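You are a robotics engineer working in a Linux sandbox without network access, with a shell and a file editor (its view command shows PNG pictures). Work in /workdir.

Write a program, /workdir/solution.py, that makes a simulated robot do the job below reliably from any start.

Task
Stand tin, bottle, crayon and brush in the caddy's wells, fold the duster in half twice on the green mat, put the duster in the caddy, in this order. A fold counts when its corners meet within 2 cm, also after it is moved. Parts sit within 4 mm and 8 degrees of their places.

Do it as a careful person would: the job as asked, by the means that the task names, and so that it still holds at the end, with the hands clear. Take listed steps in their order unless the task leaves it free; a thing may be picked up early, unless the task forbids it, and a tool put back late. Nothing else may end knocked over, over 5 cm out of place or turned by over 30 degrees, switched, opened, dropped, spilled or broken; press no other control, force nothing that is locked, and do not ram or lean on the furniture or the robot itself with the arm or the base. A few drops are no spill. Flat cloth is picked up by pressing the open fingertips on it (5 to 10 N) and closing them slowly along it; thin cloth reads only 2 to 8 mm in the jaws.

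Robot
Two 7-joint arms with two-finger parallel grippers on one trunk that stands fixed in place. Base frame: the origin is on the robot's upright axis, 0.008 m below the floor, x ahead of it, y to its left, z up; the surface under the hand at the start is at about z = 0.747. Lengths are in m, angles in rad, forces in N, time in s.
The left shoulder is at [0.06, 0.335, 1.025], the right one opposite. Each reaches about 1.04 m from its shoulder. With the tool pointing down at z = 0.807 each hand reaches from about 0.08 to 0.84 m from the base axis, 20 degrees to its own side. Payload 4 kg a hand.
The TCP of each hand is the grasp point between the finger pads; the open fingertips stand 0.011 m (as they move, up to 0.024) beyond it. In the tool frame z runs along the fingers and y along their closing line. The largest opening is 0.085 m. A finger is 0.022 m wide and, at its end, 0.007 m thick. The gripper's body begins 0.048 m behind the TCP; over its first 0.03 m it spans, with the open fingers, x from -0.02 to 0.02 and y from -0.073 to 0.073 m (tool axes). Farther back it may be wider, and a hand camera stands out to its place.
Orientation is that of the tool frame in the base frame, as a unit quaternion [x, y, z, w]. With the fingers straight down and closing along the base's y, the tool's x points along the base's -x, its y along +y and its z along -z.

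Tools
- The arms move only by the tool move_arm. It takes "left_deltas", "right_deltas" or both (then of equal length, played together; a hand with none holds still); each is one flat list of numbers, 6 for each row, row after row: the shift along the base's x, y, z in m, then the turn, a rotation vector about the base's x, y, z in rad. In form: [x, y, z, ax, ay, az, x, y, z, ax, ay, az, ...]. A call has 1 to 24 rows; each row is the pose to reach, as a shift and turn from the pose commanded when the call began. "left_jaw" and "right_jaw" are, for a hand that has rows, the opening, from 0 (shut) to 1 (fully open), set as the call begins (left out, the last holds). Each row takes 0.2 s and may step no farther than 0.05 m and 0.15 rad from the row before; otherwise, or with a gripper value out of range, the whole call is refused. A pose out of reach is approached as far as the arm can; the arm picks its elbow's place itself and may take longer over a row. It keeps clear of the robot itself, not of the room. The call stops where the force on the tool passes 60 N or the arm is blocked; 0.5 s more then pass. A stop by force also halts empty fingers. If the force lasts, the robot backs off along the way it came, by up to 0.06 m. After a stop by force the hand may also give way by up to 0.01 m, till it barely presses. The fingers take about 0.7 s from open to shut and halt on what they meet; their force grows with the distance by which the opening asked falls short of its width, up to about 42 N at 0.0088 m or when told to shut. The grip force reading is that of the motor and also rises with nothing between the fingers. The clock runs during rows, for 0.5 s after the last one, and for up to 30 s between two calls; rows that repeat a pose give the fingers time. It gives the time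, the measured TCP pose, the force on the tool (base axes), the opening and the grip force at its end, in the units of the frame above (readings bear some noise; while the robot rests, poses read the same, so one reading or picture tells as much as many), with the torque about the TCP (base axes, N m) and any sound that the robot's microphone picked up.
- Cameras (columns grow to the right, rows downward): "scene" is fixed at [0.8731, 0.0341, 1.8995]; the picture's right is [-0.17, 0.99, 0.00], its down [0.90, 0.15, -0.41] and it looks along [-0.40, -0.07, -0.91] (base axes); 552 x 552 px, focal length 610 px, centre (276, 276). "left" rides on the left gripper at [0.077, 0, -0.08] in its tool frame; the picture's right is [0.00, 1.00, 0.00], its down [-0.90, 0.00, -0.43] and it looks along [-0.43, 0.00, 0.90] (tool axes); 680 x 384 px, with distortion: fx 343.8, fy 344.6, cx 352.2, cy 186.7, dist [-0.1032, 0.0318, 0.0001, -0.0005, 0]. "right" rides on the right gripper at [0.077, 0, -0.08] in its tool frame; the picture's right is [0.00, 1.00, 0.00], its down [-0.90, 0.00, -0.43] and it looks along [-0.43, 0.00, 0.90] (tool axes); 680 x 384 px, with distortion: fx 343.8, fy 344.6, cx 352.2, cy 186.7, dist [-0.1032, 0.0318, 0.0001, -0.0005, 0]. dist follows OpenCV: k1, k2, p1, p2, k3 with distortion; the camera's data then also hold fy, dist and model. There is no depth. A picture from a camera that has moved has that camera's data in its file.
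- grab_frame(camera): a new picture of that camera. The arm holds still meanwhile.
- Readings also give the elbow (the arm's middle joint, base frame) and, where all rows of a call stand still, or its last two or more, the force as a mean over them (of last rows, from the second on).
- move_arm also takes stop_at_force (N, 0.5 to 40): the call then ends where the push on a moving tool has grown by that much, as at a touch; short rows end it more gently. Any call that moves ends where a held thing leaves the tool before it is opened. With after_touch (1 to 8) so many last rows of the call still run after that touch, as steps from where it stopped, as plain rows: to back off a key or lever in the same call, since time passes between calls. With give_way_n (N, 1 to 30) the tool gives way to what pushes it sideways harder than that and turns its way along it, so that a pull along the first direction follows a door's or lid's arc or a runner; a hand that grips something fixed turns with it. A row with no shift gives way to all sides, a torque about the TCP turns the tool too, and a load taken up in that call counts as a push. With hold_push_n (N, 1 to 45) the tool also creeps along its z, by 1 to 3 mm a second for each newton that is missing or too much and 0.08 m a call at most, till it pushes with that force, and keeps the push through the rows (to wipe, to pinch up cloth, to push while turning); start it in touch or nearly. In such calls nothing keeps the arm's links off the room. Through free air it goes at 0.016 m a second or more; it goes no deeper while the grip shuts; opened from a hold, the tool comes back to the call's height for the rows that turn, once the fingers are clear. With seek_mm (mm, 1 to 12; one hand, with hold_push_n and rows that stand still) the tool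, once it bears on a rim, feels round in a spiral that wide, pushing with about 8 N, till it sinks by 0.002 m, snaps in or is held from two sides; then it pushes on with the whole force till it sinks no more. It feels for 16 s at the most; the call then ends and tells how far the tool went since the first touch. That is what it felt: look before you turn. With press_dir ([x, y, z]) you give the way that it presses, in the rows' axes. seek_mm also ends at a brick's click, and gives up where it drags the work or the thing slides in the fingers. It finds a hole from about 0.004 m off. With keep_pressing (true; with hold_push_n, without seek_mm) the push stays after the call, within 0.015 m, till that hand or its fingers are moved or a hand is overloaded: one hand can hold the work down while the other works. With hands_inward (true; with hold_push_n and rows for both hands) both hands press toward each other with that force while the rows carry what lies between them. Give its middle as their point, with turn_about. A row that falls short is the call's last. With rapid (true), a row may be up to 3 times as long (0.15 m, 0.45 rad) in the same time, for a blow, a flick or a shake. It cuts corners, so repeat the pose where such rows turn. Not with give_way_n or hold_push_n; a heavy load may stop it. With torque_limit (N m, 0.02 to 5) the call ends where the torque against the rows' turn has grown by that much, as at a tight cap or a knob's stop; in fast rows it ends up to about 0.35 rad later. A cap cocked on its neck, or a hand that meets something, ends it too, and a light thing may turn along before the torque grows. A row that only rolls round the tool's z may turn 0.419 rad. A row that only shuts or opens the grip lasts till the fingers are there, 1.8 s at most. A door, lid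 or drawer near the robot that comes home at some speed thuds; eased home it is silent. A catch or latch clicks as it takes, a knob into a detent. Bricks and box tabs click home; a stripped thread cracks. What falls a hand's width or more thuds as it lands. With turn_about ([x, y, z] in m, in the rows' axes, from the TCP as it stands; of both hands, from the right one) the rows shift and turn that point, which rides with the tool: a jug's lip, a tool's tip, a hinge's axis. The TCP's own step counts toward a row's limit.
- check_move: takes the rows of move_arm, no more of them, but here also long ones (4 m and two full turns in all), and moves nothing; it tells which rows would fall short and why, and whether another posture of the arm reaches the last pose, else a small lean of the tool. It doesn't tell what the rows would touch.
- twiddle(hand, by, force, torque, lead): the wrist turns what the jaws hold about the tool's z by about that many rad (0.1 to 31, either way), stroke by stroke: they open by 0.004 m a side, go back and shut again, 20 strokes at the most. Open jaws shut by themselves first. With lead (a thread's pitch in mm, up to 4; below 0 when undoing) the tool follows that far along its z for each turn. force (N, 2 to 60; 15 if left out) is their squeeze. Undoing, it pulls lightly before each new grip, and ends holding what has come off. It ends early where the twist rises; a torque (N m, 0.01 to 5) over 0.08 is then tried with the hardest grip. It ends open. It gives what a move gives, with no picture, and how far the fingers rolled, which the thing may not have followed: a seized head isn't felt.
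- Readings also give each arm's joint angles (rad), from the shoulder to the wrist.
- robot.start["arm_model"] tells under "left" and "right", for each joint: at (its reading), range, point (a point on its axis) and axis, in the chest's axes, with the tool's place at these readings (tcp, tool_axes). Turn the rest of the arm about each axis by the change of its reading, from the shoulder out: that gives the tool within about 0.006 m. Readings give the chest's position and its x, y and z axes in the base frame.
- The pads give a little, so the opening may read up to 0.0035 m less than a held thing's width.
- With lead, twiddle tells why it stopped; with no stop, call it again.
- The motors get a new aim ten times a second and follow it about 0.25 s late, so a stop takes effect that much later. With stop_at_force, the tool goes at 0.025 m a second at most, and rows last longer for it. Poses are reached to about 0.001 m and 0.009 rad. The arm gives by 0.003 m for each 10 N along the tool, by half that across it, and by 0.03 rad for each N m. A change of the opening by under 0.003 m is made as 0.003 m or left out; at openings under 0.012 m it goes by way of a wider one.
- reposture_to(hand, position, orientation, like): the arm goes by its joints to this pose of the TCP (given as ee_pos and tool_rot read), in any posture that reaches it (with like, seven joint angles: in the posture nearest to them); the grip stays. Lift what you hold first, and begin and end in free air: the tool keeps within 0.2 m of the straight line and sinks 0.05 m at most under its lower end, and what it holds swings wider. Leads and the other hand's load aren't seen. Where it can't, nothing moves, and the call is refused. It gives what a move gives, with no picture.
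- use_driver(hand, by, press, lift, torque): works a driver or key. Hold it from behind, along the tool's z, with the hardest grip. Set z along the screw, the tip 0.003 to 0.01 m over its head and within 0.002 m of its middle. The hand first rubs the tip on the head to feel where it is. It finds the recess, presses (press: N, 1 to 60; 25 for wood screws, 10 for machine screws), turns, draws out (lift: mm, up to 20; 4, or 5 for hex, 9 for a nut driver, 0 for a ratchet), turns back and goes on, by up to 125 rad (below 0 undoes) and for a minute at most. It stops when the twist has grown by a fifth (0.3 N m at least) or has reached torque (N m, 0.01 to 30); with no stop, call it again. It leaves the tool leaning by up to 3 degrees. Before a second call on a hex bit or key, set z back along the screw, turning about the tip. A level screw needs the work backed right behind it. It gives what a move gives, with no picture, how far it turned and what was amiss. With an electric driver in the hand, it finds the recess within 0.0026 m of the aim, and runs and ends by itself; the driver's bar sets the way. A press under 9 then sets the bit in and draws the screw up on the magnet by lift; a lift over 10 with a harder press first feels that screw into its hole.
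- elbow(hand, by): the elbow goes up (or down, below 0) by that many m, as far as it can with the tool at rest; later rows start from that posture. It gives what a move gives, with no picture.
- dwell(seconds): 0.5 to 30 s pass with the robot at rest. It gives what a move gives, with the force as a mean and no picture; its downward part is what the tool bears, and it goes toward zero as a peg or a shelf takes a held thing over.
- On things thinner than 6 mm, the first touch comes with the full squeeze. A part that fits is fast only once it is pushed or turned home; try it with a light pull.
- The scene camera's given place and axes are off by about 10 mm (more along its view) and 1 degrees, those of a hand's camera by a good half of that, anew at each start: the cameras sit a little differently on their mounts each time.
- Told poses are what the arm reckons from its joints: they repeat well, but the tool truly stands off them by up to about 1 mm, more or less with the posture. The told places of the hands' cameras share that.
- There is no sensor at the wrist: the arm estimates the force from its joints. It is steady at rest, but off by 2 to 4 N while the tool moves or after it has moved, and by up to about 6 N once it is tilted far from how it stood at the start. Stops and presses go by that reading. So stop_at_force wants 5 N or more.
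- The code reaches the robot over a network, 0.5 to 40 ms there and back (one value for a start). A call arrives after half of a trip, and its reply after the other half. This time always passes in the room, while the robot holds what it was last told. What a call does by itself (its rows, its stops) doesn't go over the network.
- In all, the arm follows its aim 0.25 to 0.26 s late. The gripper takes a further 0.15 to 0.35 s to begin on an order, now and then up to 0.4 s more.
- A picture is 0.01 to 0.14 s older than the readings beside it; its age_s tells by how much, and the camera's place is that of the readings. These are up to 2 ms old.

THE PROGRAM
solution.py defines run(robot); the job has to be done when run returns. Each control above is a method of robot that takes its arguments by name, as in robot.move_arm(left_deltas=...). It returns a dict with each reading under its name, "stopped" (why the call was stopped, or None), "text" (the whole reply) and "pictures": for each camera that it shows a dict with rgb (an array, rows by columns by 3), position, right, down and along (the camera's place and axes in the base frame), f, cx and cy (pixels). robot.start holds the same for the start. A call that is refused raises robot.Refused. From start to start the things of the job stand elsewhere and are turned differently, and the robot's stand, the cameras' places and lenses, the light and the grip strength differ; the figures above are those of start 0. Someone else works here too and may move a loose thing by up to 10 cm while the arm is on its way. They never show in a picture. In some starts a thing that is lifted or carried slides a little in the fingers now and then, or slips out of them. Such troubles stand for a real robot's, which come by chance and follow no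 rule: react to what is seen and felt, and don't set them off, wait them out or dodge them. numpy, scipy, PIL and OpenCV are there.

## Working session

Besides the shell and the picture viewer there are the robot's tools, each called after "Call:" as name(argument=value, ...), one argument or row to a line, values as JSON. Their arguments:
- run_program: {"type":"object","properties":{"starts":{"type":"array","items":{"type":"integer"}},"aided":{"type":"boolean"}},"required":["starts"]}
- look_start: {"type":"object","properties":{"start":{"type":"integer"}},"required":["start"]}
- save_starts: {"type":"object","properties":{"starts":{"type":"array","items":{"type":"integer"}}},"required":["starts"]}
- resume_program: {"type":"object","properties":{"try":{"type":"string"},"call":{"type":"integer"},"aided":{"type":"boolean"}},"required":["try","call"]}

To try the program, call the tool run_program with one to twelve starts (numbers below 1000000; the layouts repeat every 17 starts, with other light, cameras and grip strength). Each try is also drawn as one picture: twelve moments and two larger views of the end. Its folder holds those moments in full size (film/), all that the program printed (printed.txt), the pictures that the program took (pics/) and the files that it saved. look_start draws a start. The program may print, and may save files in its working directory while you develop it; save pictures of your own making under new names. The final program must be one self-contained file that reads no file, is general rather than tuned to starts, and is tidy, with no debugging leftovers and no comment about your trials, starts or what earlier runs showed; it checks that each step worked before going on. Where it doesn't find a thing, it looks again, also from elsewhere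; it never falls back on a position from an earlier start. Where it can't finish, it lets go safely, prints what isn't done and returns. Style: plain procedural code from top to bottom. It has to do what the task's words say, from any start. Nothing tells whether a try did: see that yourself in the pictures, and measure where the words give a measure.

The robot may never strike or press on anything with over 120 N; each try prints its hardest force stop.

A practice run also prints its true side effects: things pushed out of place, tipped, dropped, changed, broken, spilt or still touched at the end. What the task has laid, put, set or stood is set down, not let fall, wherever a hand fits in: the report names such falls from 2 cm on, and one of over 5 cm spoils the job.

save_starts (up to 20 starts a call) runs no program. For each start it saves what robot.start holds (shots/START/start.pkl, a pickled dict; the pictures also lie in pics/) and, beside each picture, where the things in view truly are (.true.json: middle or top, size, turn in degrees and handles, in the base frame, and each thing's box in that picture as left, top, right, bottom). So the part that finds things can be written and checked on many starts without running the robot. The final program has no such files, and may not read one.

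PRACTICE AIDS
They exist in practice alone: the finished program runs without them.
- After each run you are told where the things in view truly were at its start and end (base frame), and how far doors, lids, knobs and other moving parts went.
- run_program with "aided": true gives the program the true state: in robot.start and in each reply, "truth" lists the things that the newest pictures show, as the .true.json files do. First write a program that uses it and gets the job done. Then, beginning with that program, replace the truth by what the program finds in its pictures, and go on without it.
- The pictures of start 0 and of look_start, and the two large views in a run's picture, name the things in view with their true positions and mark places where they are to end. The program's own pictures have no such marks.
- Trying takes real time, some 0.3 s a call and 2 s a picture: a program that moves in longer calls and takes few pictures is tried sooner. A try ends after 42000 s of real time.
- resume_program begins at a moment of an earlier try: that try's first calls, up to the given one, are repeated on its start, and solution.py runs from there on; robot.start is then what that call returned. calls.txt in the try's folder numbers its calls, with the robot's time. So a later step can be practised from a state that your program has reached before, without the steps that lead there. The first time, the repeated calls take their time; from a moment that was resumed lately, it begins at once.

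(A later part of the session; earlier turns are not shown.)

```bash
cd /workdir && cp -r dev bak/dev_133 && cat dev/a_motion.py dev/x_dbg.py dev/chk.py
```

```text
import cv2
import numpy as np
from scipy import ndimage
from scipy.optimize import least_squares
from scipy.spatial.transform import Rotation

HANDS = ("left", "right")
SHOULDER = {"left": np.array([0.06, 0.335, 1.025]), "right": np.array([0.06, -0.335, 1.025])}
SENSE = {"left": -1.0, "right": 1.0}
UP = np.array([0.0, 0.0, 1.0])
JAW = 0.085
UPPER_ARM, FOREARM, WRIST_BACK = 0.4208, 0.3143, 0.3095

TABLE_GUESS = 0.745
MAT_HALF, MAT_COLOUR = np.array([0.338, 0.42]), np.array([104, 128, 103])
BENCH_STRIP, OVERHANG = 0.012, 0.029
CADDY_HALF = np.array([0.114, 0.147])
CADDY_TOP, WELL_FLOOR, TRAY_FLOOR = 0.026, 0.012, 0.005
TRAY, TRAY_HALF = np.array([0.0, -0.033, 0.0]), 0.108
WELL_ROW = 0.114
SIDE = 0.314
PINCH = 0.034
ONE_LAYER, TWO_LAYERS, FOUR_LAYERS = 0.0005, 0.0012, 0.0025
SCOOP, STOOP, LEVEL = 0.75, 0.9, 1.55
HANG, HANGING_YAWS = 0.66, (-1.75, -1.12, -0.5, 0.12, 0.75)
ROUNDS = 40
PRESS = dict(hold_push_n=7, press_dir=[0, 0, -1])

# well: its place along the caddy's row; rim: that well's outline; core: half the rectangle that the
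# profile is swept round; profile: (height, radius, colour of the band that begins there), from the foot up.
THINGS = {
    "tin": dict(well=-0.0797, rim=(0, 0, 0.025), core=(0, 0), profile=[
        (0, 0.0231, "metal"), (0.003, 0.0241, "yellow"), (0.0178, 0.0239, "metal"), (0.0285, 0.0238, "metal")]),
    "bottle": dict(well=-0.0177, rim=(0, 0, 0.018), core=(0, 0), profile=[
        (0, 0.0168, "brown"), (0.0174, 0.0173, "white"), (0.0438, 0.0172, "brown"), (0.052, 0.0166, "brown"),
        (0.062, 0.0075, "brown"), (0.066, 0.010, "black"), (0.078, 0.010, "grey")]),
    "crayon": dict(well=0.0343, rim=(0, 0, 0.010), core=(0, 0), profile=[
        (0, 0.009, "orange"), (0.0169, 0.0093, "white"), (0.0414, 0.0092, "orange"), (0.057, 0.009, "orange"), (0.066, 0.0036, "orange")]),
    "brush": dict(well=0.0903, rim=(0.013, 0.026, 0), core=(0.022, 0.009), profile=[
        (0, 0.0006, "black"), (0.0173, 0.003, "tan"), (0.032, 0.003, "tan")]),
}

S = {}


def unit(v):
    v = np.asarray(v, float)
    return v / (np.linalg.norm(v, axis=-1, keepdims=True) + 1e-12)


def heading(angle):
    return np.array([np.cos(angle), np.sin(angle), 0.0])


def bearing(v):
    return float(np.arctan2(v[1], v[0]))


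def wrap(angle, period=2 * np.pi):
    return (angle + period / 2) % period - period / 2


def turn(vector):
    return Rotation.from_rotvec(vector).as_matrix()


def at_height(point, height):
    return np.array([point[0], point[1], S["table"] + height])


def tool_axes(yaw, lean=0.0, roll=0.0):
    """Tool pointing down with its camera on the side `yaw`; `lean` swings the fingertips to that side."""
    return turn([0, 0, yaw]) @ turn([0, -lean, 0]) @ turn([roll, 0, 0]) @ np.diag([1.0, -1.0, -1.0])


def tip_reach(width):
    """How far the fingertips stand beyond the TCP at this opening."""
    return np.sqrt(0.0575 ** 2 - (width / 2 - 0.0055) ** 2) - 0.033


def holding_at(point, axes):
    """The tool pose that has the shut fingertips at this point."""
    return point - tip_reach(0) * axes[:, 2], axes


def tool_pose(hand):
    return np.array(S["now"][hand + "_ee_pos"]), Rotation.from_quat(S["now"][hand + "_tool_rot"]).as_matrix()


def opening(hand):
    return S["now"][hand + "_gripper_width"]


def split_turn(axes):
    """The yaw of the tool and the swing that takes it out of the vertical."""
    swing = np.cross(-UP, axes[:, 2])
    swing = unit(swing) * np.arctan2(np.linalg.norm(swing), -axes[2, 2])
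    return bearing(turn(-swing) @ axes[:, 0]), swing


def wrist_yaw(hand):
    """The tool's yaw, counted on through the turns that the last joint has made."""
    yaw = split_turn(tool_pose(hand)[1])[0]
    joints = S["now"][hand + "_joint angles"]
    rough = bearing(tool_pose(hand)[0] - SHOULDER[hand]) + SENSE[hand] * (joints[6] + 0.25)
    return rough + wrap(yaw - rough)


def is_at(hand, place, axes):
    now, held = tool_pose(hand)
    return np.linalg.norm(now - place) < 0.008 and np.abs(held - axes).max() < 0.05


def waymarks(hand, path):
    """The hand's pose and those of the path as (x, y, z, yaw, swing), the yaw taking the way round that the wrist allows."""
    place, axes = tool_pose(hand)
    marks = [np.r_[place, wrist_yaw(hand), split_turn(axes)[1]]]
    for place, axes in path:
        yaw, swing = split_turn(axes)
        middle = bearing(place - SHOULDER[hand]) + SENSE[hand] * 0.25
        change = wrap(yaw - marks[-1][3])
        marks.append(np.r_[place, marks[-1][3] + change if abs(change) < 0.3 else middle + wrap(yaw - middle), swing])
    return marks


def pose_at(mark):
    return mark[:3], turn(mark[4:]) @ tool_axes(mark[3])


def move(speed=0.2, jaws=None, wait=0, **named):
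    """Take each named hand through its list of (position, axes); other names go to move_arm as they are.

    Tells whether the hands got there."""
    paths = {hand: named.pop(hand) for hand in HANDS if hand in named}
    begin = {hand: tool_pose(hand) for hand in paths}
    keys = {hand: waymarks(hand, path) for hand, path in paths.items()}
    rows = {hand: [] for hand in paths}
    for leg in range(len(next(iter(paths.values())))):
        steps = {hand: keys[hand][leg + 1] - keys[hand][leg] for hand in paths}
        count = max(max(np.linalg.norm(d[:3]) / (0.2 * speed), (abs(d[3]) + np.linalg.norm(d[4:])) / 0.14) for d in steps.values())
        count = max(1, int(np.ceil(count)))
        for hand in paths:
            rows[hand] += [keys[hand][leg] + steps[hand] * i / count for i in range(1, count + 1)]
    for hand in paths:
        rows[hand] += [keys[hand][-1]] * wait
        rows[hand] = [pose_at(mark) for mark in rows[hand]]
    for first in range(0, len(rows[hand]), 24):
        call = dict(named)
        for hand in paths:
            part = rows[hand][first:first + 24]
            call[hand + "_deltas"] = [float(v) for place, axes in part for v in
                                      np.r_[place - begin[hand][0], Rotation.from_matrix(axes @ begin[hand][1].T).as_rotvec()]]
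            begin[hand] = part[-1]
            if jaws and hand in jaws:
                call[hand + "_jaw"] = float(np.clip(jaws[hand] / JAW, 0, 1))
        S["now"] = S["robot"].move_arm(**call)
        trace(paths)  # DBG
        pressing = "hold_push_n" in named
        if S["now"]["stopped"] or not (pressing or all(is_at(hand, *begin[hand]) for hand in paths)):
            [say('  !stop' if S["now"]["stopped"] else '  !short %s' % begin[hand][0].round(3), hand) for hand in paths if (sys._getframe(1).f_code.co_name != 'pinch' if not S["now"]["stopped"] else 'as was asked' not in S["now"]["stopped"])]  # DBG
            return False
    return True


def go(hand, place, axes, width=None, **options):
    return move(jaws=None if width is None else {hand: width}, **{hand: [(place, axes)]}, **options)


def shift(hand, by, **options):
    place, axes = tool_pose(hand)
    return go(hand, place + by, axes, **options)


def set_jaw(hand, width, wait=4, **options):
    return shift(hand, 0.0, width=width, wait=wait, **options)


def arm_angles(hand, place, axes):
    """The elbow's bend and the wrist's roll, bend and twist at this tool pose, with the elbow up."""
    to_wrist = place - WRIST_BACK * axes[:, 2] - SHOULDER[hand]
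    length, out = np.linalg.norm(to_wrist), bearing(to_wrist)
    elbow = np.arccos(np.clip((length ** 2 - UPPER_ARM ** 2 - FOREARM ** 2) / (2 * UPPER_ARM * FOREARM), -1, 1))
    slope = np.arcsin(to_wrist[2] / length) - np.arcsin(UPPER_ARM * np.sin(elbow) / length)
    forearm, side = np.cos(slope) * heading(out) + np.sin(slope) * UP, heading(out + np.pi / 2)
    hinge = unit(np.cross(forearm, axes[:, 2]))
    return (elbow, np.arctan2(np.cross(side, hinge) @ forearm, side @ hinge), np.arccos(forearm @ axes[:, 2]),
            np.arctan2(axes[:, 0] @ hinge, axes[:, 0] @ np.cross(axes[:, 2], hinge)))


def in_reach(hand, place, axes):
    """Whether the arm gets there with its elbow bent and its wrist bent down, off the stops."""
    elbow, roll, bend, _ = arm_angles(hand, place, axes)
    return 0.47 < elbow < 2.3 and abs(roll) < 1.7 and 0.25 < bend < 1.8


def outward(hand, place, lean):
    """The swing that leans the fingertips away from this hand's shoulder."""
    return turn(lean * np.cross(heading(bearing(place - SHOULDER[hand])), UP))


def reaching(hand, place, axes):
    """These axes, leaned outward or inward as little as lets the arm reach the place."""
    leaned = [outward(hand, place, lean) @ axes for lean in sorted(np.arange(-8, 18) * 0.05, key=abs)]
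    return next((each for each in leaned if in_reach(hand, place, each)), axes)


def viewpoint(hand, target, distance, yaw=None, lean=0.0):
    """A tool pose from which the hand's camera sees the target clear of the fingers."""
    yaw = bearing(target - SHOULDER[hand]) if yaw is None else yaw
    for more in sorted(np.arange(-6, 18) * 0.05, key=lambda each: abs(each - lean) + (each > 0.84)):
        axes = outward(hand, target, more) @ tool_axes(yaw)
        place = target - axes @ (np.array([0.077, 0, -0.08]) + distance * unit([-0.33, 0, 0.944]))
        place[2] = max(place[2], S["table"] + 0.135)
        if in_reach(hand, place, axes):
            break
    return place, axes


def is_cramped(hand):
    """Whether the arm has drifted into a posture with its elbow down or its wrist bent over."""
    joints = S["now"][hand + "_joint angles"]
    return joints[5] < 0.1 or max(abs(joints[2]), abs(joints[4])) > 1.9


def reposture(hand, place, axes, like=None):
    """Go to a pose by the joints, into the posture nearest to `like`, else into that with the elbow up and the wrist bent down."""
    out = bearing(place - SHOULDER[hand])
    like = like or [SENSE[hand] * out, 0.8, 0.0, 1.2, 0.0, 1.1, SENSE[hand] * wrap(split_turn(axes)[0] - out) - 0.25]
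    try:
        S["now"] = S["robot"].reposture_to(hand=hand, position=place.tolist(), like=like,
                                           orientation=Rotation.from_matrix(axes).as_quat().tolist())
        say('  !reposture', hand); trace([hand])  # DBG
    except S["robot"].Refused:
        print('  !reposture refused', sys.exc_info()[1])  # DBG
        pass


def travel(hand, place, axes, width=None):
    """Take an empty hand to a pose by a way over all that stands on the mat."""
    now, held = tool_pose(hand)
    clear = S["table"] + 0.135
    if now[2] < clear - 0.005:
        go(hand, at_height(now, 0.135), reaching(hand, at_height(now, 0.135), held))
    over = np.array([place[0], place[1], max(place[2], clear)])
    if is_cramped(hand) or not go(hand, over, axes, width, speed=0.24, wait=1) and not S["now"]["stopped"]:
        reposture(hand, over + 0.04 * UP, axes)
        return go(hand, place, axes, width, wait=1)
    return is_at(hand, place, axes) or go(hand, place, axes, wait=1)


def travel_both(poses, width):
    """Take both empty hands to their poses at once, so that neither stands in the other's way."""
    low = {hand: at_height(tool_pose(hand)[0], 0.135) for hand in HANDS if tool_pose(hand)[0][2] < S["table"] + 0.13}
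    if low:
        move(**{hand: [(place, reaching(hand, place, tool_pose(hand)[1]))] for hand, place in low.items()})
    if any(map(is_cramped, HANDS)) or not move(speed=0.24, jaws={hand: width for hand in HANDS}, wait=1, **{hand: [poses[hand]] for hand in HANDS}):
        park("left")
        for hand in HANDS[::-1]:
            travel(hand, *poses[hand], width)


def settle(hand, place, axes):
    """Bring the hand to a pose close by as exactly as it reads."""
    for _ in range(3):
        go(hand, place, axes, speed=0.08, wait=2)
        if np.linalg.norm((tool_pose(hand)[0] - place)[:2]) < 0.0004:
            break


def park(hand):
    """Put a hand out of the other's way."""
    place, axes = at_height([0.30, -0.56 * SENSE[hand]], 0.32), tool_axes(0.0)
    if not is_at(hand, place, axes):
        travel(hand, place, axes, JAW)


def other_hand(hand):
    return HANDS[hand == "left"]


import pickle, time, sys
PICS = []
NAMES = {'tin': 'wax tin', 'bottle': 'oil bottle', 'crayon': 'filler crayon', 'brush': 'buffing brush'}
np.set_printoptions(suppress=True, linewidth=200)
def keep(view, reply):
    f = sys._getframe(2); tags = []
    while f is not None and len(tags) < 3: tags.append(f.f_code.co_name); f = f.f_back
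    PICS.append(dict(view, truth=reply.get('truth'), tag='<'.join(tags), t=S['now']['time'], S={k: (dict(v) if isinstance(v, dict) else v) for k, v in S.items() if k not in ('robot', 'now', 'truth', 'oc')}))
    for t in reply.get('truth') or []:
        S.setdefault('truth', {})[t['name'] + ('' if 'centre' in t else ' top')] = t
def tr(name, key=None):
    t = S.get('truth', {}).get(NAMES.get(name, name))
    if t is None: return np.nan if key else ''
    return np.array(t[key]) if key else ' '.join(str(t[k]) for k in ('centre', 'yaw', 'tilt', 'own_corners', 'lies_open') if k in t)
def save():
    pickle.dump(PICS, open('pics.pkl', 'wb'))
def say(tag, h):
    n = S['now']
    extra = [l for l in n['text'].split('\n') if not l.startswith(('left_', 'right_', 'time', 'chest', 'left joints', 'right joints'))]
    print(tag, n['time'], h, n[h + '_ee_pos'], 'F', n[h + '_ft_force'], 'w', n[h + '_gripper_width'], 'gf', n[h + '_gripper_force'], 'q', np.round(n[h + '_joint angles'], 1).tolist(), [e[:150] for e in extra] or '')
_print = print
LOG = open('log.txt', 'w')
def print(*a):
    _print('%3d' % len(PICS), *a, file=LOG, flush=True)

MOVES = open('moves.txt', 'w')
def trace(paths):
    n = S['now']
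    for h in paths: _print(len(PICS), n['time'], h, n[h + '_ee_pos'], np.round(n[h + '_joint angles'], 1).tolist(), n[h + '_ft_force'], n[h + '_gripper_width'], file=MOVES, flush=True)

def ortho(views, centre, half, n=360):
    g = level_grid(centre, half, 2 * half / n, 0.001)[:n, :n][::-1, ::-1]
    num = den = 0
    for k, v in enumerate(views):
        px = project(v, g); w = (sample(unhidden(v), px) + 1e-3) * sample(np.ones(v['rgb'].shape[:2]), px) * (1 if k == 0 else 1e-2)
        num = num + sample(v['rgb'], px) * w[..., None]; den = den + w[..., None]
    a = np.ascontiguousarray((num / np.maximum(den, 1e-9)).astype(np.uint8))
    return a, lambda p: (int((centre[1] + half - p[1]) / (2 * half) * n - .5), int((centre[0] + half - p[0]) / (2 * half) * n - .5))
def sketch(s, centre, half):
    if half > .3 and len(s['line']): centre = (s['line'].max(0) + s['line'].min(0)) / 2; half = max(.13, np.ptp(s['line'], axis=0).max() / 2 + .03)
    a, px = ortho(s['views'], centre, half)
    for p in s['line'][::2]: cv2.circle(a, px(p), 0, (0, 255, 255))
    for c in s['corners']: cv2.circle(a, px(c['tip']), 3, (255, 0, 0)); cv2.putText(a, '%d' % (100 * c['rating']), px(c['tip']), 0, .45, (255, 255, 255))
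    oc = tr('duster', 'own_corners')
    if np.ndim(oc):
        for p in oc: cv2.drawMarker(a, px(p), (0, 0, 255), cv2.MARKER_CROSS, 7)
        for c in s['corners']:
            if c['rating'] > .08: print('      corner', c['tip'][:2].round(3), 'r %.2f' % c['rating'], np.round(c['info'], 1), np.round(c['lengths'], 2), 'd %.0f' % (1000 * np.linalg.norm(oc - c['tip'], axis=1).min()))
    print('  duster area %.4f' % s['area'], tr('duster'))
    cv2.putText(a, str(len(PICS)), (3, 14), 0, .5, (255, 255, 255))
    cv2.imwrite('d%03d.png' % len(PICS), a[..., ::-1])
def peek():
    a = look('scene')['rgb']; a = cv2.resize(a[60:500, 80:520], (360, 360), interpolation=cv2.INTER_AREA)
    print('  peek', [opening(h) for h in HANDS], tr('duster'))
    cv2.putText(a, str(len(PICS)), (3, 14), 0, .5, (255, 255, 255)); cv2.imwrite('d%03d.png' % len(PICS), a[..., ::-1])
def resume(robot):
    import glob
    d = min((pickle.load(open(f, 'rb')) for f in glob.glob('/workdir/dev/rp/*.pkl')), key=lambda d: abs(d['t'] - robot.start['time']) / 100 + np.linalg.norm(d['p'] - robot.start['left_ee_pos']))
    S.clear(); S.update(d['S']); S.update(robot=robot, now=robot.start); S.setdefault('grip', {})
def snap(hand, p, half=0.06):
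    v = look(hand); c = project(v, p); r = int(half * v['f'] / np.linalg.norm(p - v['position']))
    a = cv2.getRectSubPix(v['rgb'], (2 * r, 2 * r), (float(c[0]), float(c[1]))); a = cv2.resize(a, (360, 360), interpolation=cv2.INTER_CUBIC)
    cv2.putText(a, str(len(PICS)), (3, 14), 0, .5, (255, 255, 255)); cv2.imwrite('d%03d.png' % len(PICS), a[..., ::-1])
def gaps():
    c = tr('duster', 'own_corners')
    if not np.ndim(c): return ''
    return 'gaps %s z %s' % ([int(1000 * np.linalg.norm(c[i] - c[j])) for i, j in ((0, 1), (2, 3), (1, 2), (3, 0), (0, 2), (1, 3))], (1000 * (c[:, 2] - S['table'])).round())
def mm(a): return np.round(1000 * np.array(a)).astype(int)
def peek():
    v = look('scene'); p = tr('duster', 'centre'); c = project(v, p); r = int(0.22 * v['f'] / np.linalg.norm(p - v['position']))
    a = cv2.getRectSubPix(v['rgb'], (2 * r, 2 * r), (float(c[0]), float(c[1]))); a = cv2.resize(a, (360, 360), interpolation=cv2.INTER_CUBIC)
    print('  peek', [opening(h) for h in HANDS], gaps())
    cv2.putText(a, str(len(PICS)), (3, 14), 0, .5, (255, 255, 255)); cv2.imwrite('d%03d.png' % len(PICS), a[..., ::-1])
def own(out):
    c = tr('duster', 'own_corners')
    return mm(local([*c.mean(0)[:2], bearing(out)], c)).tolist() if np.ndim(c) else ''
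def turn_number():
    import os
    k = len(os.listdir('/workdir/dev/count')); open('/workdir/dev/count/%d' % k, 'w'); return k
def watcher(origin, way):
    frame = [*origin[:2], bearing(way)]
    def oc(tag, hand='scene', half=0.07):
        peek() if hand == 'scene' else snap(hand, fingertips(hand), half)
        c = tr('duster', 'own_corners')
        print('  ', tag, mm(local(frame, c)).tolist() if np.ndim(c) else '', [opening(h) for h in HANDS])
    return oc
def kinks():
    c = tr('duster', 'own_corners')
    if not np.ndim(c): return ''
    d = c[0] - c.mean(0)
    r = min((least_squares(lambda p: (p[:2] + SIDE / 2 ** .5 * np.array([heading(p[2] + sg * k * np.pi / 2)[:2] for k in range(4)]) - c[:, :2]).ravel(), np.r_[c.mean(0)[:2], bearing(d)], loss='cauchy', f_scale=.005) for sg in (1, -1)), key=lambda r: r.cost)
    return ' '.join('%d/%d' % (1000 * e, 1000 * z) for e, z in zip(np.linalg.norm(r.fun.reshape(4, 2), axis=1), c[:, 2] - S['table']))
def peek():
    v = look('scene'); p = tr('duster', 'centre'); p = p if np.ndim(p) else at_height(S['work'], 0); c = project(v, p); r = int(0.25 * v['f'] / np.linalg.norm(p - v['position']))
    a = cv2.getRectSubPix(v['rgb'], (2 * r, 2 * r), (float(c[0]), float(c[1]))); a = cv2.resize(a, (360, 360), interpolation=cv2.INTER_CUBIC)
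    print('  peek', [opening(h) for h in HANDS], gaps())
    cv2.putText(a, str(len(PICS)), (3, 14), 0, .5, (255, 255, 255)); cv2.imwrite('d%03d.png' % len(PICS), a[..., ::-1])
def show(tag, p):
    v = PICS[-1]; a = v['rgb'].copy(); c = tr('duster', 'own_corners')
    if np.ndim(c):
        for q in project(v, c): cv2.drawMarker(a, (int(q[0]), int(q[1])), (0, 0, 255), cv2.MARKER_CROSS, 7)
    if p is not None: cv2.circle(a, tuple(int(x) for x in project(v, p)), 4, (255, 0, 0))
    print('  ', tag, None if p is None else mm(p - S['table'] * UP), '' if p is None or not np.ndim(c) else 'err %s next %d' % (mm(p - c[np.argmin(c[:, 2])]), 1000 * np.diff(np.sort(c[:, 2]))[0]), [opening(h) for h in HANDS])
    a = np.ascontiguousarray(a[:360, 172:532][::(1 if v['down'][2] < 0.5 else -1), ::(1 if v['down'][2] < 0.5 else -1)]); cv2.putText(a, '%d %s' % (len(PICS), tag), (3, 14), 0, .5, (255, 255, 255)); cv2.imwrite('d%03d.png' % len(PICS), a[..., ::-1])
VARS = [dict(pitch=0.75, depth=0.02, gape=0.03, off=0.05), dict(pitch=0.4, depth=0.015, gape=0.04, off=0.05), dict(pitch=0.75, depth=0.01, gape=0.04, off=0.05)]
def fan():
    r = fingertips('right'); v = look('right')
    a = np.ascontiguousarray(v['rgb'][:360, 172:532]); c = tr('duster', 'own_corners')
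    if np.ndim(c):
        for q in project(v, c): cv2.drawMarker(a, (int(q[0]) - 172, int(q[1])), (0, 0, 255), cv2.MARKER_CROSS, 7)
        print('FAN', mm(local([*r[:2], wrist_yaw("right") - np.pi / 2], c)).tolist())
    cv2.putText(a, str(len(PICS)), (3, 14), 0, .5, (255, 255, 255)); cv2.imwrite('d%03d.png' % len(PICS), a[..., ::-1])
    return True
import ast,builtins,sys
t=ast.parse(open('/workdir/solution.py').read())
names=set(dir(builtins))
for n in ast.walk(t):
    if isinstance(n,(ast.FunctionDef,ast.ClassDef)): names.add(n.name)
    if isinstance(n,(ast.Import,ast.ImportFrom)): names|={(a.asname or a.name).split('.')[0] for a in n.names}
for n in t.body:
    if isinstance(n,ast.Assign): names|={m.id for m in ast.walk(n) if isinstance(m,ast.Name) and isinstance(m.ctx,ast.Store)}
for f in t.body:
    if isinstance(f,ast.FunctionDef):
        loc={m.id for m in ast.walk(f) if isinstance(m,ast.Name) and isinstance(m.ctx,ast.Store)}|{m.arg for m in ast.walk(f) if isinstance(m,ast.arg)}|{m.name for m in ast.walk(f) if isinstance(m,ast.ExceptHandler)}
        bad={m.id for m in ast.walk(f) if isinstance(m,ast.Name)}-loc-names
        if bad: print('UNDEFINED',f.name,bad)
```

```bash
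cd /workdir && cat dev/b_vision.py dev/c_things.py
```

```text
# ---------------------------------------------------------------- pictures

def white_balance(rgb):
    """The gains that take a strong colour cast out of a picture which is mostly of the mat."""
    hue, sat, _ = cv2.split(cv2.cvtColor(cv2.GaussianBlur(rgb.astype(np.float32) / 255, (0, 0), 2), cv2.COLOR_RGB2HSV))
    mat = rgb[(hue > 55) & (hue < 180) & (sat > 0.08) & (sat < 0.45)]
    cast = np.log(MAT_COLOUR / np.median(np.vstack([mat, MAT_COLOUR]), 0))
    cast -= cast[1] + np.clip(cast - cast[1], -0.025, 0.025)
    return np.exp(cast - cast.min())


def look(camera):
    """A new picture in true colours, with the pose of the hand that took it."""
    reply = S["robot"].grab_frame(camera=camera)
    view = dict(reply["pictures"][camera], camera=camera)
    S.setdefault("gains", {camera: np.ones(3) for camera in S["mount"]})  # DBG
    if camera not in S["gains"]:
        S["gains"][camera] = white_balance(view["rgb"])
        print('gains', camera, S["gains"][camera].round(2))  # DBG
    view["rgb"] = np.minimum(view["rgb"] * S["gains"][camera] + 0.5, 255).astype(np.uint8)
    view["hands"] = {hand: tool_pose(hand) + (opening(hand),) for hand in HANDS}
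    keep(view, reply)  # DBG
    return view


def camera_pose(view):
    """The camera's place and axes (as rows), corrected for how it sits on its mount."""
    mount = S["mount"][view["camera"]]
    axes = np.array([view["right"], view["down"], view["along"]])
    return view["position"] + mount[:3] @ axes, turn(mount[3:]).T @ axes


def lens(view):
    matrix = np.array([[view["f"], 0, view["cx"] - 0.5], [0, view.get("fy", view["f"]), view["cy"] - 0.5], [0, 0, 1]])
    return matrix, np.array(view.get("dist", np.zeros(5)), float)


def project(view, points):
    place, axes = camera_pose(view)
    matrix, (k1, k2, p1, p2, k3) = lens(view)
    local = (np.asarray(points) - place) @ axes.T
    depth = np.maximum(local[..., 2], 0.005)
    x, y = np.clip(local[..., 0] / depth, -3, 3), np.clip(local[..., 1] / depth, -3, 3)
    r = x * x + y * y
    bulge = 1 + r * (k1 + r * (k2 + r * k3))
    return np.stack([matrix[0, 2] + matrix[0, 0] * (x * bulge + 2 * p1 * x * y + p2 * (r + 2 * x * x)),
                     matrix[1, 2] + matrix[1, 1] * (y * bulge + 2 * p2 * x * y + p1 * (r + 2 * y * y))], -1)


def sample(image, pixels):
    """The image's values at these pixels, zero outside it."""
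    grid = np.asarray(pixels, np.float32)
    flat = grid.reshape(-1, 2)
    padded = np.pad(flat, ((0, -len(flat) % 1024), (0, 0))).reshape(-1, 1024, 2)
    values = cv2.remap(np.asarray(image, np.float32), padded, None, cv2.INTER_LINEAR)
    return values.reshape((-1,) + image.shape[2:])[:len(flat)].reshape(grid.shape[:-1] + image.shape[2:])


def finger_parts(width):
    """The gripper as convex pieces, in tool axes."""
    tip, inner = tip_reach(width), width / 2
    levels = [(0.011, inner, inner + 0.008, tip), (0.011, inner, inner + 0.016, tip - 0.016), (0.012, inner, inner + 0.018, tip - 0.036)]
    links = [(0.015, inner, inner + 0.034, tip - 0.036), (0.02, inner, inner + 0.036, tip - 0.045), (0.02, 0.0, 0.073, -0.07), (0.02, 0.0, 0.073, -0.08)]
    return [np.array([[sx * x, side * y, z] for x, y0, y1, z in part for sx in (-1, 1) for y in (y0, y1)])
            for side in (-1, 1) for part in (levels, links)]


def unhidden(view):
    """1 where no gripper stands in the way in this picture."""
    if "unhidden" not in view:
        hidden = np.zeros(view["rgb"].shape[:2], np.uint8)
        for hand, (place, axes, width) in view["hands"].items():
            parts = finger_parts(width)
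            if hand != view["camera"]:
                parts += [np.array([[x, y, z] for x in (-0.045, 0.095) for y in (-0.05, 0.05) for z in (-0.07, -0.36)])]
            for part in parts:
                points = place + part @ axes.T
                if hand == view["camera"] or ((points - view["position"]) @ view["along"]).min() > 0.02:
                    cv2.fillConvexPoly(hidden, cv2.convexHull(project(view, points).astype(np.int32)), 1)
        view["unhidden"] = 1.0 - cv2.dilate(hidden, np.ones((9, 9))).astype(np.float32)
    return view["unhidden"]


def colours(view):
    """Masks of the colours that the mat and the things of the job have."""
    if "colours" not in view:
        rgb = cv2.GaussianBlur(view["rgb"].astype(np.float32) / 255, (0, 0), 0.7)
        hue, sat, value = cv2.split(cv2.cvtColor(rgb, cv2.COLOR_RGB2HSV))
        hue = np.where(hue > 330, hue - 360, hue)
        green = (hue > 80) & (hue < 168) & (sat > 0.1)
        level = np.median(value[green]) if green.sum() > 2000 else 0.5
        view["colours"] = {
            "green": green & (value > 0.3 * level),
            "yellow": (hue > 41) & (hue < 72) & ((sat > 0.45) | (sat > 0.15) & (value > 1.3 * level)),
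            "cloth": (hue > 38) & (hue < 70) & (sat > 0.15),
            "tan": np.where(value < 0.99, (hue > 29) & (hue < 46) & (sat > 0.28) & (value > 0.9 * level),
                            (hue > 31) & (hue < np.where(sat < 0.4, 64, 58)) & (sat > 0.15)),
            "caddy": (hue > 10) & (hue < 33) & (sat > 0.25),
            "brown": (hue > 2) & (hue < 36) & (sat > 0.3) & (value < 1.2 * level),
            "orange": (hue > 5) & (hue < 28) & (sat > 0.35) & (value > 0.85 * level),
            "white": (sat < 0.22) & (value > 1.15 * level) & ~(green & (value < 1.5 * level)) | (sat < 0.1) & (value > 0.9 * level),
            "grey": (sat < 0.35) & ~green,
            "black": (value < 0.9 * level) & (sat < 0.42) & ~green | (value < 0.35 * level)}
        view["colours"]["metal"] = view["colours"]["white"] | view["colours"]["grey"] & (value > 0.8 * level)
    return view["colours"]


def level_grid(centre, half, step, height):
    """A square of points at this height over the mat; rows run along x, columns along y."""
    offsets = np.arange(-half, half, step)
    x, y = np.meshgrid(centre[0] + offsets, centre[1] + offsets, indexing="ij")
    return np.stack([x, y, np.full_like(x, S["table"] + height)], -1)


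def colour_map(views, colour, grid):
    """For each grid point, the share of the views that show it in this colour, and whether any shows it."""
    hits, seen = 0.0, 0.0
    for view in views:
        pixels = project(view, grid)
        hits = hits + sample(colours(view)[colour] * unhidden(view), pixels)
        seen = seen + sample(unhidden(view), pixels)
    return hits / np.maximum(seen, 0.5), seen > 0.5


def largest_patch(mask):
    labels, count = ndimage.label(mask)
    return labels == 1 + np.argmax(np.bincount(labels.ravel())[1:]) if count else np.zeros(mask.shape, bool)


def local(frame, points):
    """Base points in a level frame (x, y, yaw) that lies on the mat."""
    return (np.asarray(points) - at_height(frame, 0)) @ turn([0, 0, frame[2]])


def placed(frame, points):
    """Points of a level frame (x, y, yaw) in the base frame."""
    return at_height(frame, 0) + np.asarray(points, float) @ turn([0, 0, frame[2]]).T


def find_edges(image, pixels, normals, reach, falling=False):
    """The clearest colour step within `reach` pixels along each normal, and its size."""
    offsets = np.arange(-reach - 1.5, reach + 1.51, 0.5)
    across = normals[:, None] * offsets[:, None]
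    along = normals[:, None, ::-1] * [1, -1]
    profile = sum(sample(image, pixels[:, None] + across + k * along) for k in (-1, 0, 1)) / 3
    steps = profile[:, :-4] - profile[:, 4:]
    steps = steps if falling else np.linalg.norm(steps, axis=-1)
    offsets = offsets[2:-2]
    peaks = (steps[:, 1:-1] >= steps[:, :-2]) & (steps[:, 1:-1] >= steps[:, 2:])
    liking = np.sqrt(np.maximum(steps[:, 1:-1], 0)) * peaks * np.exp(-0.5 * (offsets[1:-1] / reach) ** 2)
    best, each = 1 + liking.argmax(1), np.arange(len(pixels))
    before, size, after = steps[each, best - 1], steps[each, best], steps[each, best + 1]
    fine = np.clip(0.25 * (after - before) / np.maximum(2 * size - before - after, 1e-3), -0.25, 0.25)
    return pixels + normals * (offsets[best] + fine)[:, None], size * (liking.max(1) > 0)


def picture_normals(view, points, tangents):
    """Where the points fall in the picture, and the direction to the right of their tangents there."""
    pixels = project(view, points)
    return pixels, unit(project(view, points + 0.0005 * tangents) - pixels)[:, ::-1] * [-1, 1]


# ---------------------------------------------------------------- mat, caddy and cameras

def outline(half_x, half_y, radius, z, spacing):
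    """Points and tangents anticlockwise round a rectangle whose corners are rounded with this radius."""
    points, tangents = [], []
    for quarter, (sx, sy) in enumerate([(1, 1), (-1, 1), (-1, -1), (1, -1)]):
        corner = np.array([sx * half_x, sy * half_y, z])
        count = int(np.ceil(radius * np.pi / 2 / spacing))
        for angle in (quarter + (np.arange(count) + 0.5) / max(count, 1)) * np.pi / 2:
            points.append(corner + radius * heading(angle))
            tangents.append(heading(angle + np.pi / 2))
        length = 2 * (half_y if quarter % 2 else half_x)
        count = int(length / spacing)
        for part in (np.arange(count) + 0.5) / max(count, 1):
            tangents.append(heading((quarter + 2) * np.pi / 2))
            points.append(corner + radius * heading((quarter + 1) * np.pi / 2) + part * length * tangents[-1])
    return np.array(points), np.array(tangents)


def caddy_edges():
    """The edges of the caddy's top face, each with the face on the left of its tangent."""
    points, tangents = outline(*CADDY_HALF, 0, CADDY_TOP, 0.008)
    holes = [(TRAY, outline(TRAY_HALF, TRAY_HALF, 0, CADDY_TOP, 0.008))]
    holes += [([thing["well"], WELL_ROW, 0], outline(*thing["rim"], CADDY_TOP, 0.003)) for thing in THINGS.values()]
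    return (np.vstack([points] + [rim[0] + centre for centre, rim in holes]),
            np.vstack([tangents] + [-rim[1] for _, rim in holes]))


def match_caddy(view, frame, search):
    """The caddy's edges in this picture, sought up to `search` pixels from where the frame puts them."""
    points, tangents = caddy_edges()
    pixels, normals = picture_normals(view, placed(frame, points), tangents @ turn([0, 0, frame[2]]).T)
    red = view["rgb"][..., 0].astype(np.float32)
    soft = cv2.GaussianBlur(red, (0, 0), 1.2)
    slopes = np.dstack(np.gradient(soft)[::-1]) * unhidden(view)[..., None]
    arms = pixels - np.median(pixels, 0)
    steps = np.arange(-search, search + 1, 2.0)
    shifts = np.stack(np.meshgrid(steps, steps), -1).reshape(-1, 1, 2)
    warps = [(0, 0)] if search < 15 else [(grow, twist) for grow in (-0.06, -0.03, 0, 0.03, 0.06) for twist in (-0.015, 0.015)]
    best = -1.0
    for grow, twist in warps:
        warped = pixels + grow * arms + twist * arms[:, ::-1] * [-1, 1]
        scores = np.clip(-(sample(slopes, warped[::2] + shifts) * normals[::2]).sum(-1), 0, 6).sum(1)
        if scores.max() > best:
            best, guess = scores.max(), warped + shifts[scores.argmax()]
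    x, y = np.clip(arms / 200, -3, 3).T
    one, zero = np.ones_like(x), np.zeros_like(x)
    flow = np.array([[one, zero, x, y, zero, zero, x * x, x * y], [zero, one, zero, zero, x, y, x * y, y * y]]).transpose(2, 0, 1)
    lever = (normals[:, :, None] * flow).sum(1)
    for reach in (5, 3, 2, 2):
        seen = (sample(unhidden(view), guess + 4 * normals) > 0.99) & (sample(unhidden(view), guess - 4 * normals) > 0.99)
        found, size = find_edges(red, guess, normals, reach, falling=True)
        errors = ((found - guess) * normals).sum(1)
        weights = seen * (size > 7) / (1 + (3 * errors / reach) ** 2)
        guess = guess + flow @ np.linalg.solve(lever.T @ (weights[:, None] * lever) + 0.1 * np.eye(8), lever.T @ (weights * errors))
    good = seen & (size > 7) & (np.abs(errors) < 1.0)
    return dict(view=view, points=points[good], pixels=found[good], normals=normals[good], share=good.sum() / max(seen.sum(), 60))


def edge_errors(matches, frame):
    return np.concatenate([((project(m["view"], placed(frame, m["points"])) - m["pixels"]) * m["normals"]).sum(1) for m in matches])


def fit_caddy(view, frame, search):
    """The caddy's frame from its edges in this picture, and the share of them that was found."""
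    match = match_caddy(view, frame, search)
    if len(match["points"]) > 20:
        frame = least_squares(lambda f: edge_errors([match], f), frame, loss="soft_l1", x_scale=0.005).x
    return frame, match["share"]


def calibrate(views, frame, felt=None):
    """Work out the cameras' mounts, the mat's height (unless it was felt) and the caddy's frame from these pictures of the caddy."""
    cameras = sorted({view["camera"] for view in views})

    def misfit(values, matches):
        S["table"] = felt or values[3]
        S["mount"].update(zip(cameras, values[4:].reshape(-1, 6)))
        return np.r_[edge_errors(matches, values), values[4:] / np.tile(np.repeat([0.005, 0.009], 3), len(cameras)) * 2]

    values = np.concatenate([frame, [S["table"]]] + [S["mount"][camera] for camera in cameras])
    for search in (36, 16, 4):
        matches = [match for match in (match_caddy(view, values, search) for view in views) if match["share"] > 0.6]
        if len(matches) < 3:
            return None
        values = least_squares(misfit, values, args=(matches,), loss="soft_l1", f_scale=2.0, x_scale=0.005).x
        spread = np.median(np.abs(misfit(values, matches)))
    return values[:3] if spread < 0.6 and len(matches) >= len(views) - 1 else None


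def rough_caddy(views):
    """The caddy's frame, but for a half turn, as that of a patch of its colour and size with green round it."""
    grid = level_grid(S["mat"], 0.6, 0.004, 0.02)
    on_mat = (np.abs(local(S["mat"], grid)[..., :2]) < MAT_HALF + 0.01).all(-1)
    wood = (colour_map(views, "caddy", grid)[0] * on_mat - colour_map(views, "green", grid)[0]).astype(np.float32)
    best = (0.0, None)
    for yaw in np.radians(np.arange(0, 180, 2)):
        out = (np.abs(local([0, 0, yaw], level_grid([0, 0], 0.22, 0.004, 0))[..., :2]) - CADDY_HALF).max(-1)
        pattern = (out < 0) * (0.3 + (out > -0.02)) - (out > 0.004) * (out < 0.024)
        scores = cv2.filter2D(wood, -1, (pattern / np.abs(pattern).sum()).astype(np.float32), borderType=cv2.BORDER_CONSTANT)
        if scores.max() > max(best[0], 0.3):
            best = (scores.max(), np.r_[grid.reshape(-1, 3)[scores.argmax(), :2], yaw])
    return best[1]


def find_caddy(view):
    """The caddy's frame from a picture that shows it whole, or None."""
    rough = rough_caddy([view])
    if rough is None:
        return None
    frame, share = max((fit_caddy(view, rough + [0, 0, half_turn], 20) for half_turn in (0, np.pi)), key=lambda fit: fit[1])
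    return frame if share > 0.5 else None


def find_mat(views):
    """The mat's frame, from its near and its left edge: x points away from the robot."""
    grid = level_grid([0.6, 0.0], 0.9, 0.004, 0.0)
    share, seen = colour_map(views, "green", grid)
    patch = ndimage.binary_fill_holes(largest_patch(ndimage.binary_opening(share > 0.4, np.ones((4, 4)))))
    if patch.sum() < 10000:
        return None
    border = grid[patch & ndimage.binary_dilation(seen & ~patch)]

    def straightness(yaw):
        return sum((np.histogram(line, np.arange(-1.3, 1.3, 0.008))[0] ** 2.0).sum() for line in local([0, 0, yaw], border).T[:2])

    yaw = max(np.radians(np.arange(-44.75, 45, 0.5)), key=straightness)
    spread = local([0, 0, yaw], grid[patch])
    middle = placed([0, 0, yaw], [np.percentile(spread[:, 0], 0.2) + MAT_HALF[0], np.percentile(spread[:, 1], 99.8) - MAT_HALF[1], 0])
    return np.array([middle[0], middle[1], yaw])


def find_bench_edge(views):
    """A frame on the bench's near edge with x pointing onto the bench: that of the mat, made finer where these pictures show its end."""
    across, along = np.meshgrid(np.arange(-0.03, 0.03, 0.0005) - MAT_HALF[0], np.arange(-0.3, 0.38, 0.005))
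    grid = placed(S["mat"], np.stack([across, along, 0 * along], -1))
    share, seen = colour_map(views, "green", grid)
    green = share > 0.5
    clean = seen.all(1) & green[:, -1] & (np.diff(green).sum(1) == 1)
    points, middle, left = grid[clean, green.argmax(1)[clean]], grid.mean((0, 1)), heading(S["mat"][2] + np.pi / 2)
    for reach in (0.01, 0.004, 0.002):
        if len(points) > 20:
            middle, left, _ = fit_line(points)
            points = points[np.abs(np.cross(points - middle, left)[:, 2]) < reach]
    print('   edge points', len(points))  # DBG
    return np.r_[(middle + BENCH_STRIP * np.cross(UP, left))[:2], bearing(left) - np.pi / 2]


# ---------------------------------------------------------------- finding the four things

def facing(thing, eye, points):
    """Which of these points on the thing it doesn't itself hide from the eye (all in its own axes)."""
    heights, radii, _ = zip(*thing["profile"])
    path = points[:, None] + unit(eye - points)[:, None] * np.arange(0.0015, 0.06, 0.002)[:, None]
    out = np.linalg.norm(np.maximum(np.abs(path[..., :2]) - thing["core"], 0), axis=-1)
    inside = (out < np.interp(path[..., 2], heights, radii) - 0.0002) & (path[..., 2] > 0.0002) & (path[..., 2] < heights[-1] - 0.0002)
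    return ~inside.any(1) & (points[:, 2] >= thing.get("sunk", 0.0))


def shape(thing):
    """The thing's rings, one for each profile row, and points spread over its coloured bands."""
    if "rings" not in thing:
        rows = thing["profile"]
        thing["rings"] = [outline(*thing["core"], radius, height, 0.003) for height, radius, _ in rows]
        thing["paint"] = {}
        for (z0, r0, colour), (z1, r1, _) in zip(rows, rows[1:]):
            for part in (0.3, 0.7):
                thing["paint"].setdefault(colour, []).extend(outline(*thing["core"], r0 + part * (r1 - r0), z0 + part * (z1 - z0), 0.006)[0])
        for part in (0.35, 0.75):
            for end in (0, -1):
                thing["paint"].setdefault(rows[end][2], []).extend(thing["rings"][end][0][::2] * [part, part, 1])
        thing["paint"] = {colour: np.array(points) for colour, points in thing["paint"].items()}
    return thing["rings"], thing["paint"]


def body(thing, pose):
    """Points all over the thing in this pose (foot, axes)."""
    return pose[0] + np.vstack([ring[::3] for ring, _ in shape(thing)[0]]) @ pose[1].T


def middle_of(thing, pose):
    return pose[0] + pose[1][:, 2] * thing["profile"][-1][0] / 2


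def thing_edges(thing, eye, up):
    """Points and tangents of the edges that show from the eye, all in the thing's own axes; low bare metal mirrors the mat."""
    rows, rings = thing["profile"], shape(thing)[0]
    points, tangents = [], []
    for i, (ring, along) in enumerate(rings):
        outside = np.cross(along, UP)
        sides = [-UP if j < 0 else UP if j == len(rows) - 1 else
                 outside * (rows[j + 1][0] - rows[j][0]) - UP * (rows[j + 1][1] - rows[j][1]) for j in (i - 1, i)]
        below, above = [((eye - ring) * side).sum(1) > 0 for side in sides]
        shows = (below | above) if i in (0, len(rows) - 1) or rows[i][2] != rows[i - 1][2] else (below != above)
        points += list(ring[shows])
        tangents += list(along[shows])
    for (z0, r0, _), (z1, r1, _) in zip(rows, rows[1:]):
        cosine = (r0 + (r1 - r0) / (z1 - z0) * (eye[2] - z0)) / np.hypot(*eye[:2])
        if abs(cosine) < 0.9 and not any(thing["core"]):
            for angle in bearing(eye) + np.arccos(cosine) * np.array([-1, 1]):
                low, high = r0 * heading(angle) + z0 * UP, r1 * heading(angle) + z1 * UP
                for part in np.arange(0.0015, z1 - z0, 0.003) / (z1 - z0):
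                    points.append(low + part * (high - low))
                    tangents.append(unit(high - low))
    points, tangents = np.array(points), np.array(tangents)
    keep = facing(thing, eye, points)
    if rows[-1][2] == "metal":
        keep &= (points[:, 2] >= rows[1][0]) & (points[:, 2] <= rows[2][0]) | (points @ up > up[2] * rows[-1][0] / 2 + 0.008)
    return points[keep], tangents[keep]


def contrast_image(view):
    if "lab" not in view:
        view["lab"] = cv2.cvtColor(view["rgb"].astype(np.float32) / 255, cv2.COLOR_RGB2Lab)
    return view["lab"]


def likeness(view, thing, feet, axes):
    """How much the picture looks like the thing with its foot at each of these nearby places, and how much of it is in view."""
    middle = feet.mean(0)
    eye = (camera_pose(view)[0] - middle) @ axes
    centre = axes[:, 2] * thing["profile"][-1][0] / 2
    shifts = (project(view, feet + centre) - project(view, middle + centre))[:, None]
    points, tangents = thing_edges(thing, eye, axes[2])
    pixels, normals = picture_normals(view, middle + points[::2] @ axes.T, tangents[::2] @ axes.T)
    across = normals * max(2.0, 0.002 * view["f"] / np.linalg.norm(eye))
    seen = sample(unhidden(view), pixels + shifts)
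    steps = np.linalg.norm(sample(contrast_image(view), pixels + shifts + across) - sample(contrast_image(view), pixels + shifts - across), axis=-1)
    score = ((np.minimum(steps / 22, 1) * seen).sum(1) / np.maximum(seen.sum(1), 5)) ** 2
    rim = project(view, middle + points @ axes.T)
    for colour, points in shape(thing)[1].items():
        pixels = project(view, middle + points @ axes.T)
        mirrors_mat = (colour == "metal") & (points @ axes[2] < (points @ axes[2]).max() - 0.0015)
        pixels = pixels[facing(thing, eye, points) & ~mirrors_mat & (np.linalg.norm(pixels[:, None] - rim, axis=-1).min(1) > 1.6)]
        if len(pixels) > 2:
            pixels = pixels + shifts
            hits = sample(colours(view)[colour] * unhidden(view), pixels).sum(1)
            score = score * (0.1 + 0.9 * (hits + 1) / (sample(unhidden(view), pixels).sum(1) + 2)) ** 0.6
    return score, seen.mean(1)


def fit_thing(view, thing, pose, loose, frame=np.eye(3), reaches=(7, 4, 2.5, 2.5)):
    """Fit a pose (foot, axes) to the thing's edges; `loose` is how far it may shift along and turn about the frame's axes.

    Gives the pose and the share of the edges in view that were found."""
    centre = middle_of(thing, pose)

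    def moved(values):
        spin = turn(frame @ (values * loose)[3:])
        return centre + frame @ (values * loose)[:3] + spin @ (pose[0] - centre), spin @ pose[1]

    def misfit(values):
        foot, axes = moved(values)
        return np.r_[((project(view, foot + points[good] @ axes.T) - found[good]) * normals[good]).sum(1), np.tile(values, 4) * 0.3]

    values = np.zeros(6)
    for reach in reaches:
        foot, axes = moved(values)
        points, tangents = thing_edges(thing, (camera_pose(view)[0] - foot) @ axes, axes[2])
        pixels, normals = picture_normals(view, foot + points @ axes.T, tangents @ axes.T)
        found, size = find_edges(contrast_image(view), pixels, normals, reach)
        seen = sample(unhidden(view), pixels) > 0.99
        good = seen & (size > 4)
        if good.sum() < 10:
            return pose, 0.0
        values = least_squares(misfit, values, loss="cauchy", f_scale=reach / 4, max_nfev=15).x
    return moved(values), (np.abs(misfit(values)[:good.sum()]) < 1.5).sum() / max(seen.sum(), len(points) / 3)


def attitudes(thing, fallen):
    """The ways in which the thing can stand, or else rest after a fall, with the height of its foot's middle."""
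    upright = [turn([0, 0, yaw]) for yaw in (np.arange(10) * np.pi / 10 if any(thing["core"]) else [0])]
    lying = [turn([0, 0, yaw]) @ turn([np.pi / 2, 0, 0]) for yaw in np.arange(20) * np.pi / 10]
    choices = lying + [axes @ turn([np.pi, 0, 0]) for axes in upright if thing["profile"][-1][0] < 0.04] if fallen else upright
    return [(axes, -body(thing, (np.zeros(3), axes))[:, 2].min()) for axes in choices]


def ground(points):
    """The height over the mat of what a thing would rest on at these places."""
    inner = local(S["caddy"], points)
    on_caddy = (np.abs(inner[..., :2]) < CADDY_HALF).all(-1)
    return np.where((np.abs((inner - TRAY)[..., :2]) < TRAY_HALF).all(-1), TRAY_FLOOR, on_caddy * CADDY_TOP)


def search_thing(views, thing, centres, fallen=False):
    """The likeliest poses of the thing within 4 cm of these places, best first, as (score, pose)."""
    found = []
    for centre in centres:
        showing = [view for view in views if sample(unhidden(view), project(view, level_grid(centre, 0.041, 0.04, 0.02))).max() > 0]
        for axes, height in attitudes(thing, fallen) if showing else []:
            middles = level_grid(centre, 0.041, 0.0035, height).reshape(-1, 3)
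            feet = middles + ground(middles)[:, None] * UP - middle_of(thing, (0, axes)) * [1, 1, 0]
            scores, seen = np.array([likeness(view, thing, feet, axes) for view in showing]).transpose(1, 0, 2)
            score = (scores * seen ** 3).sum(0) / np.maximum((seen ** 3).sum(0), 0.7)
            score *= (np.abs(local(S["mat"], feet)[:, :2]) < MAT_HALF + 0.005).all(1)
            found.append((score.max(), (feet[score.argmax()], axes)))
    return sorted(found, key=lambda each: -each[0])


def mat_places():
    """Places that cover the part of the mat which the arms reach."""
    return placed(S["mat"], [[x, y, 0] for x in np.arange(-0.30, 0.2, 0.08) for y in np.arange(-0.4, 0.41, 0.08)])


def rate_thing(view, thing, pose):
    """The pose fitted where the thing rests, and how well it then agrees with the picture (0 to 1)."""
    fits = []
    for tilt, weight in ((0.0, 1.0), (0.04, 0.75)):
        fitted, share = fit_thing(view, thing, pose, np.array([0.01, 0.01, 0, tilt, tilt, 0.3]))
        fits.append((weight * share ** 3 * likeness(view, thing, fitted[0][None], fitted[1])[0][0] ** 0.5, fitted))
        if not 0.06 < fits[0][0] < 0.5:
            break
    return max(fits, key=lambda fit: fit[0] * (fit[1][1][:, 2] @ pose[1][:, 2] > np.cos(0.15)))


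def propped(thing, pose, slope):
    """A lying pose with the thing's top raised by this angle, as where it rests on a rim."""
    middle, spin = middle_of(thing, pose), turn(slope * np.cross(pose[1][:, 2], UP))
    return middle + spin @ (pose[0] - middle), spin @ pose[1]


def spot_thing(view, thing, near):
    """The pose of the thing where it stands, lies or leans near this place in a close picture, or None."""
    fits = [(0.2, None)]
    for fallen in (False, True):
        if max(fit[0] for fit in fits) < 0.6:
            poses = [pose for _, pose in search_thing([view], thing, [near], fallen)[:4]]
            fits += [rate_thing(view, thing, pose) for pose in poses]
    if max(fit[0] for fit in fits) <= 0.2:
        fits += [rate_thing(view, thing, propped(thing, pose, slope)) for pose in poses[:2] for slope in (-0.38, -0.25, -0.13, 0.13, 0.25, 0.38)]
    print('   spot', np.round([f[0] for f in fits[1:]], 2), (max(fits, key=lambda fit: fit[0])[1] or [np.zeros(1)])[0].round(3))  # DBG
    return max(fits, key=lambda fit: fit[0])[1]


def likely_places(views, thing, fallen):
    """Where on the mat the thing seems to be in these pictures, likeliest first."""
    rated = [max((rate_thing(view, thing, pose) for view in views), key=lambda fit: fit[0]) + (score,)
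             for score, pose in search_thing(views, thing, mat_places(), fallen)[:10] if score > 0.05]
    poses = []
    for _, pose, _ in sorted(rated, key=lambda each: -each[0] * each[2] ** 0.5):
        if all(np.linalg.norm(middle_of(thing, pose) - middle_of(thing, other)) > 0.03 for other in poses):
            poses.append(pose)
    return poses[:3]
```

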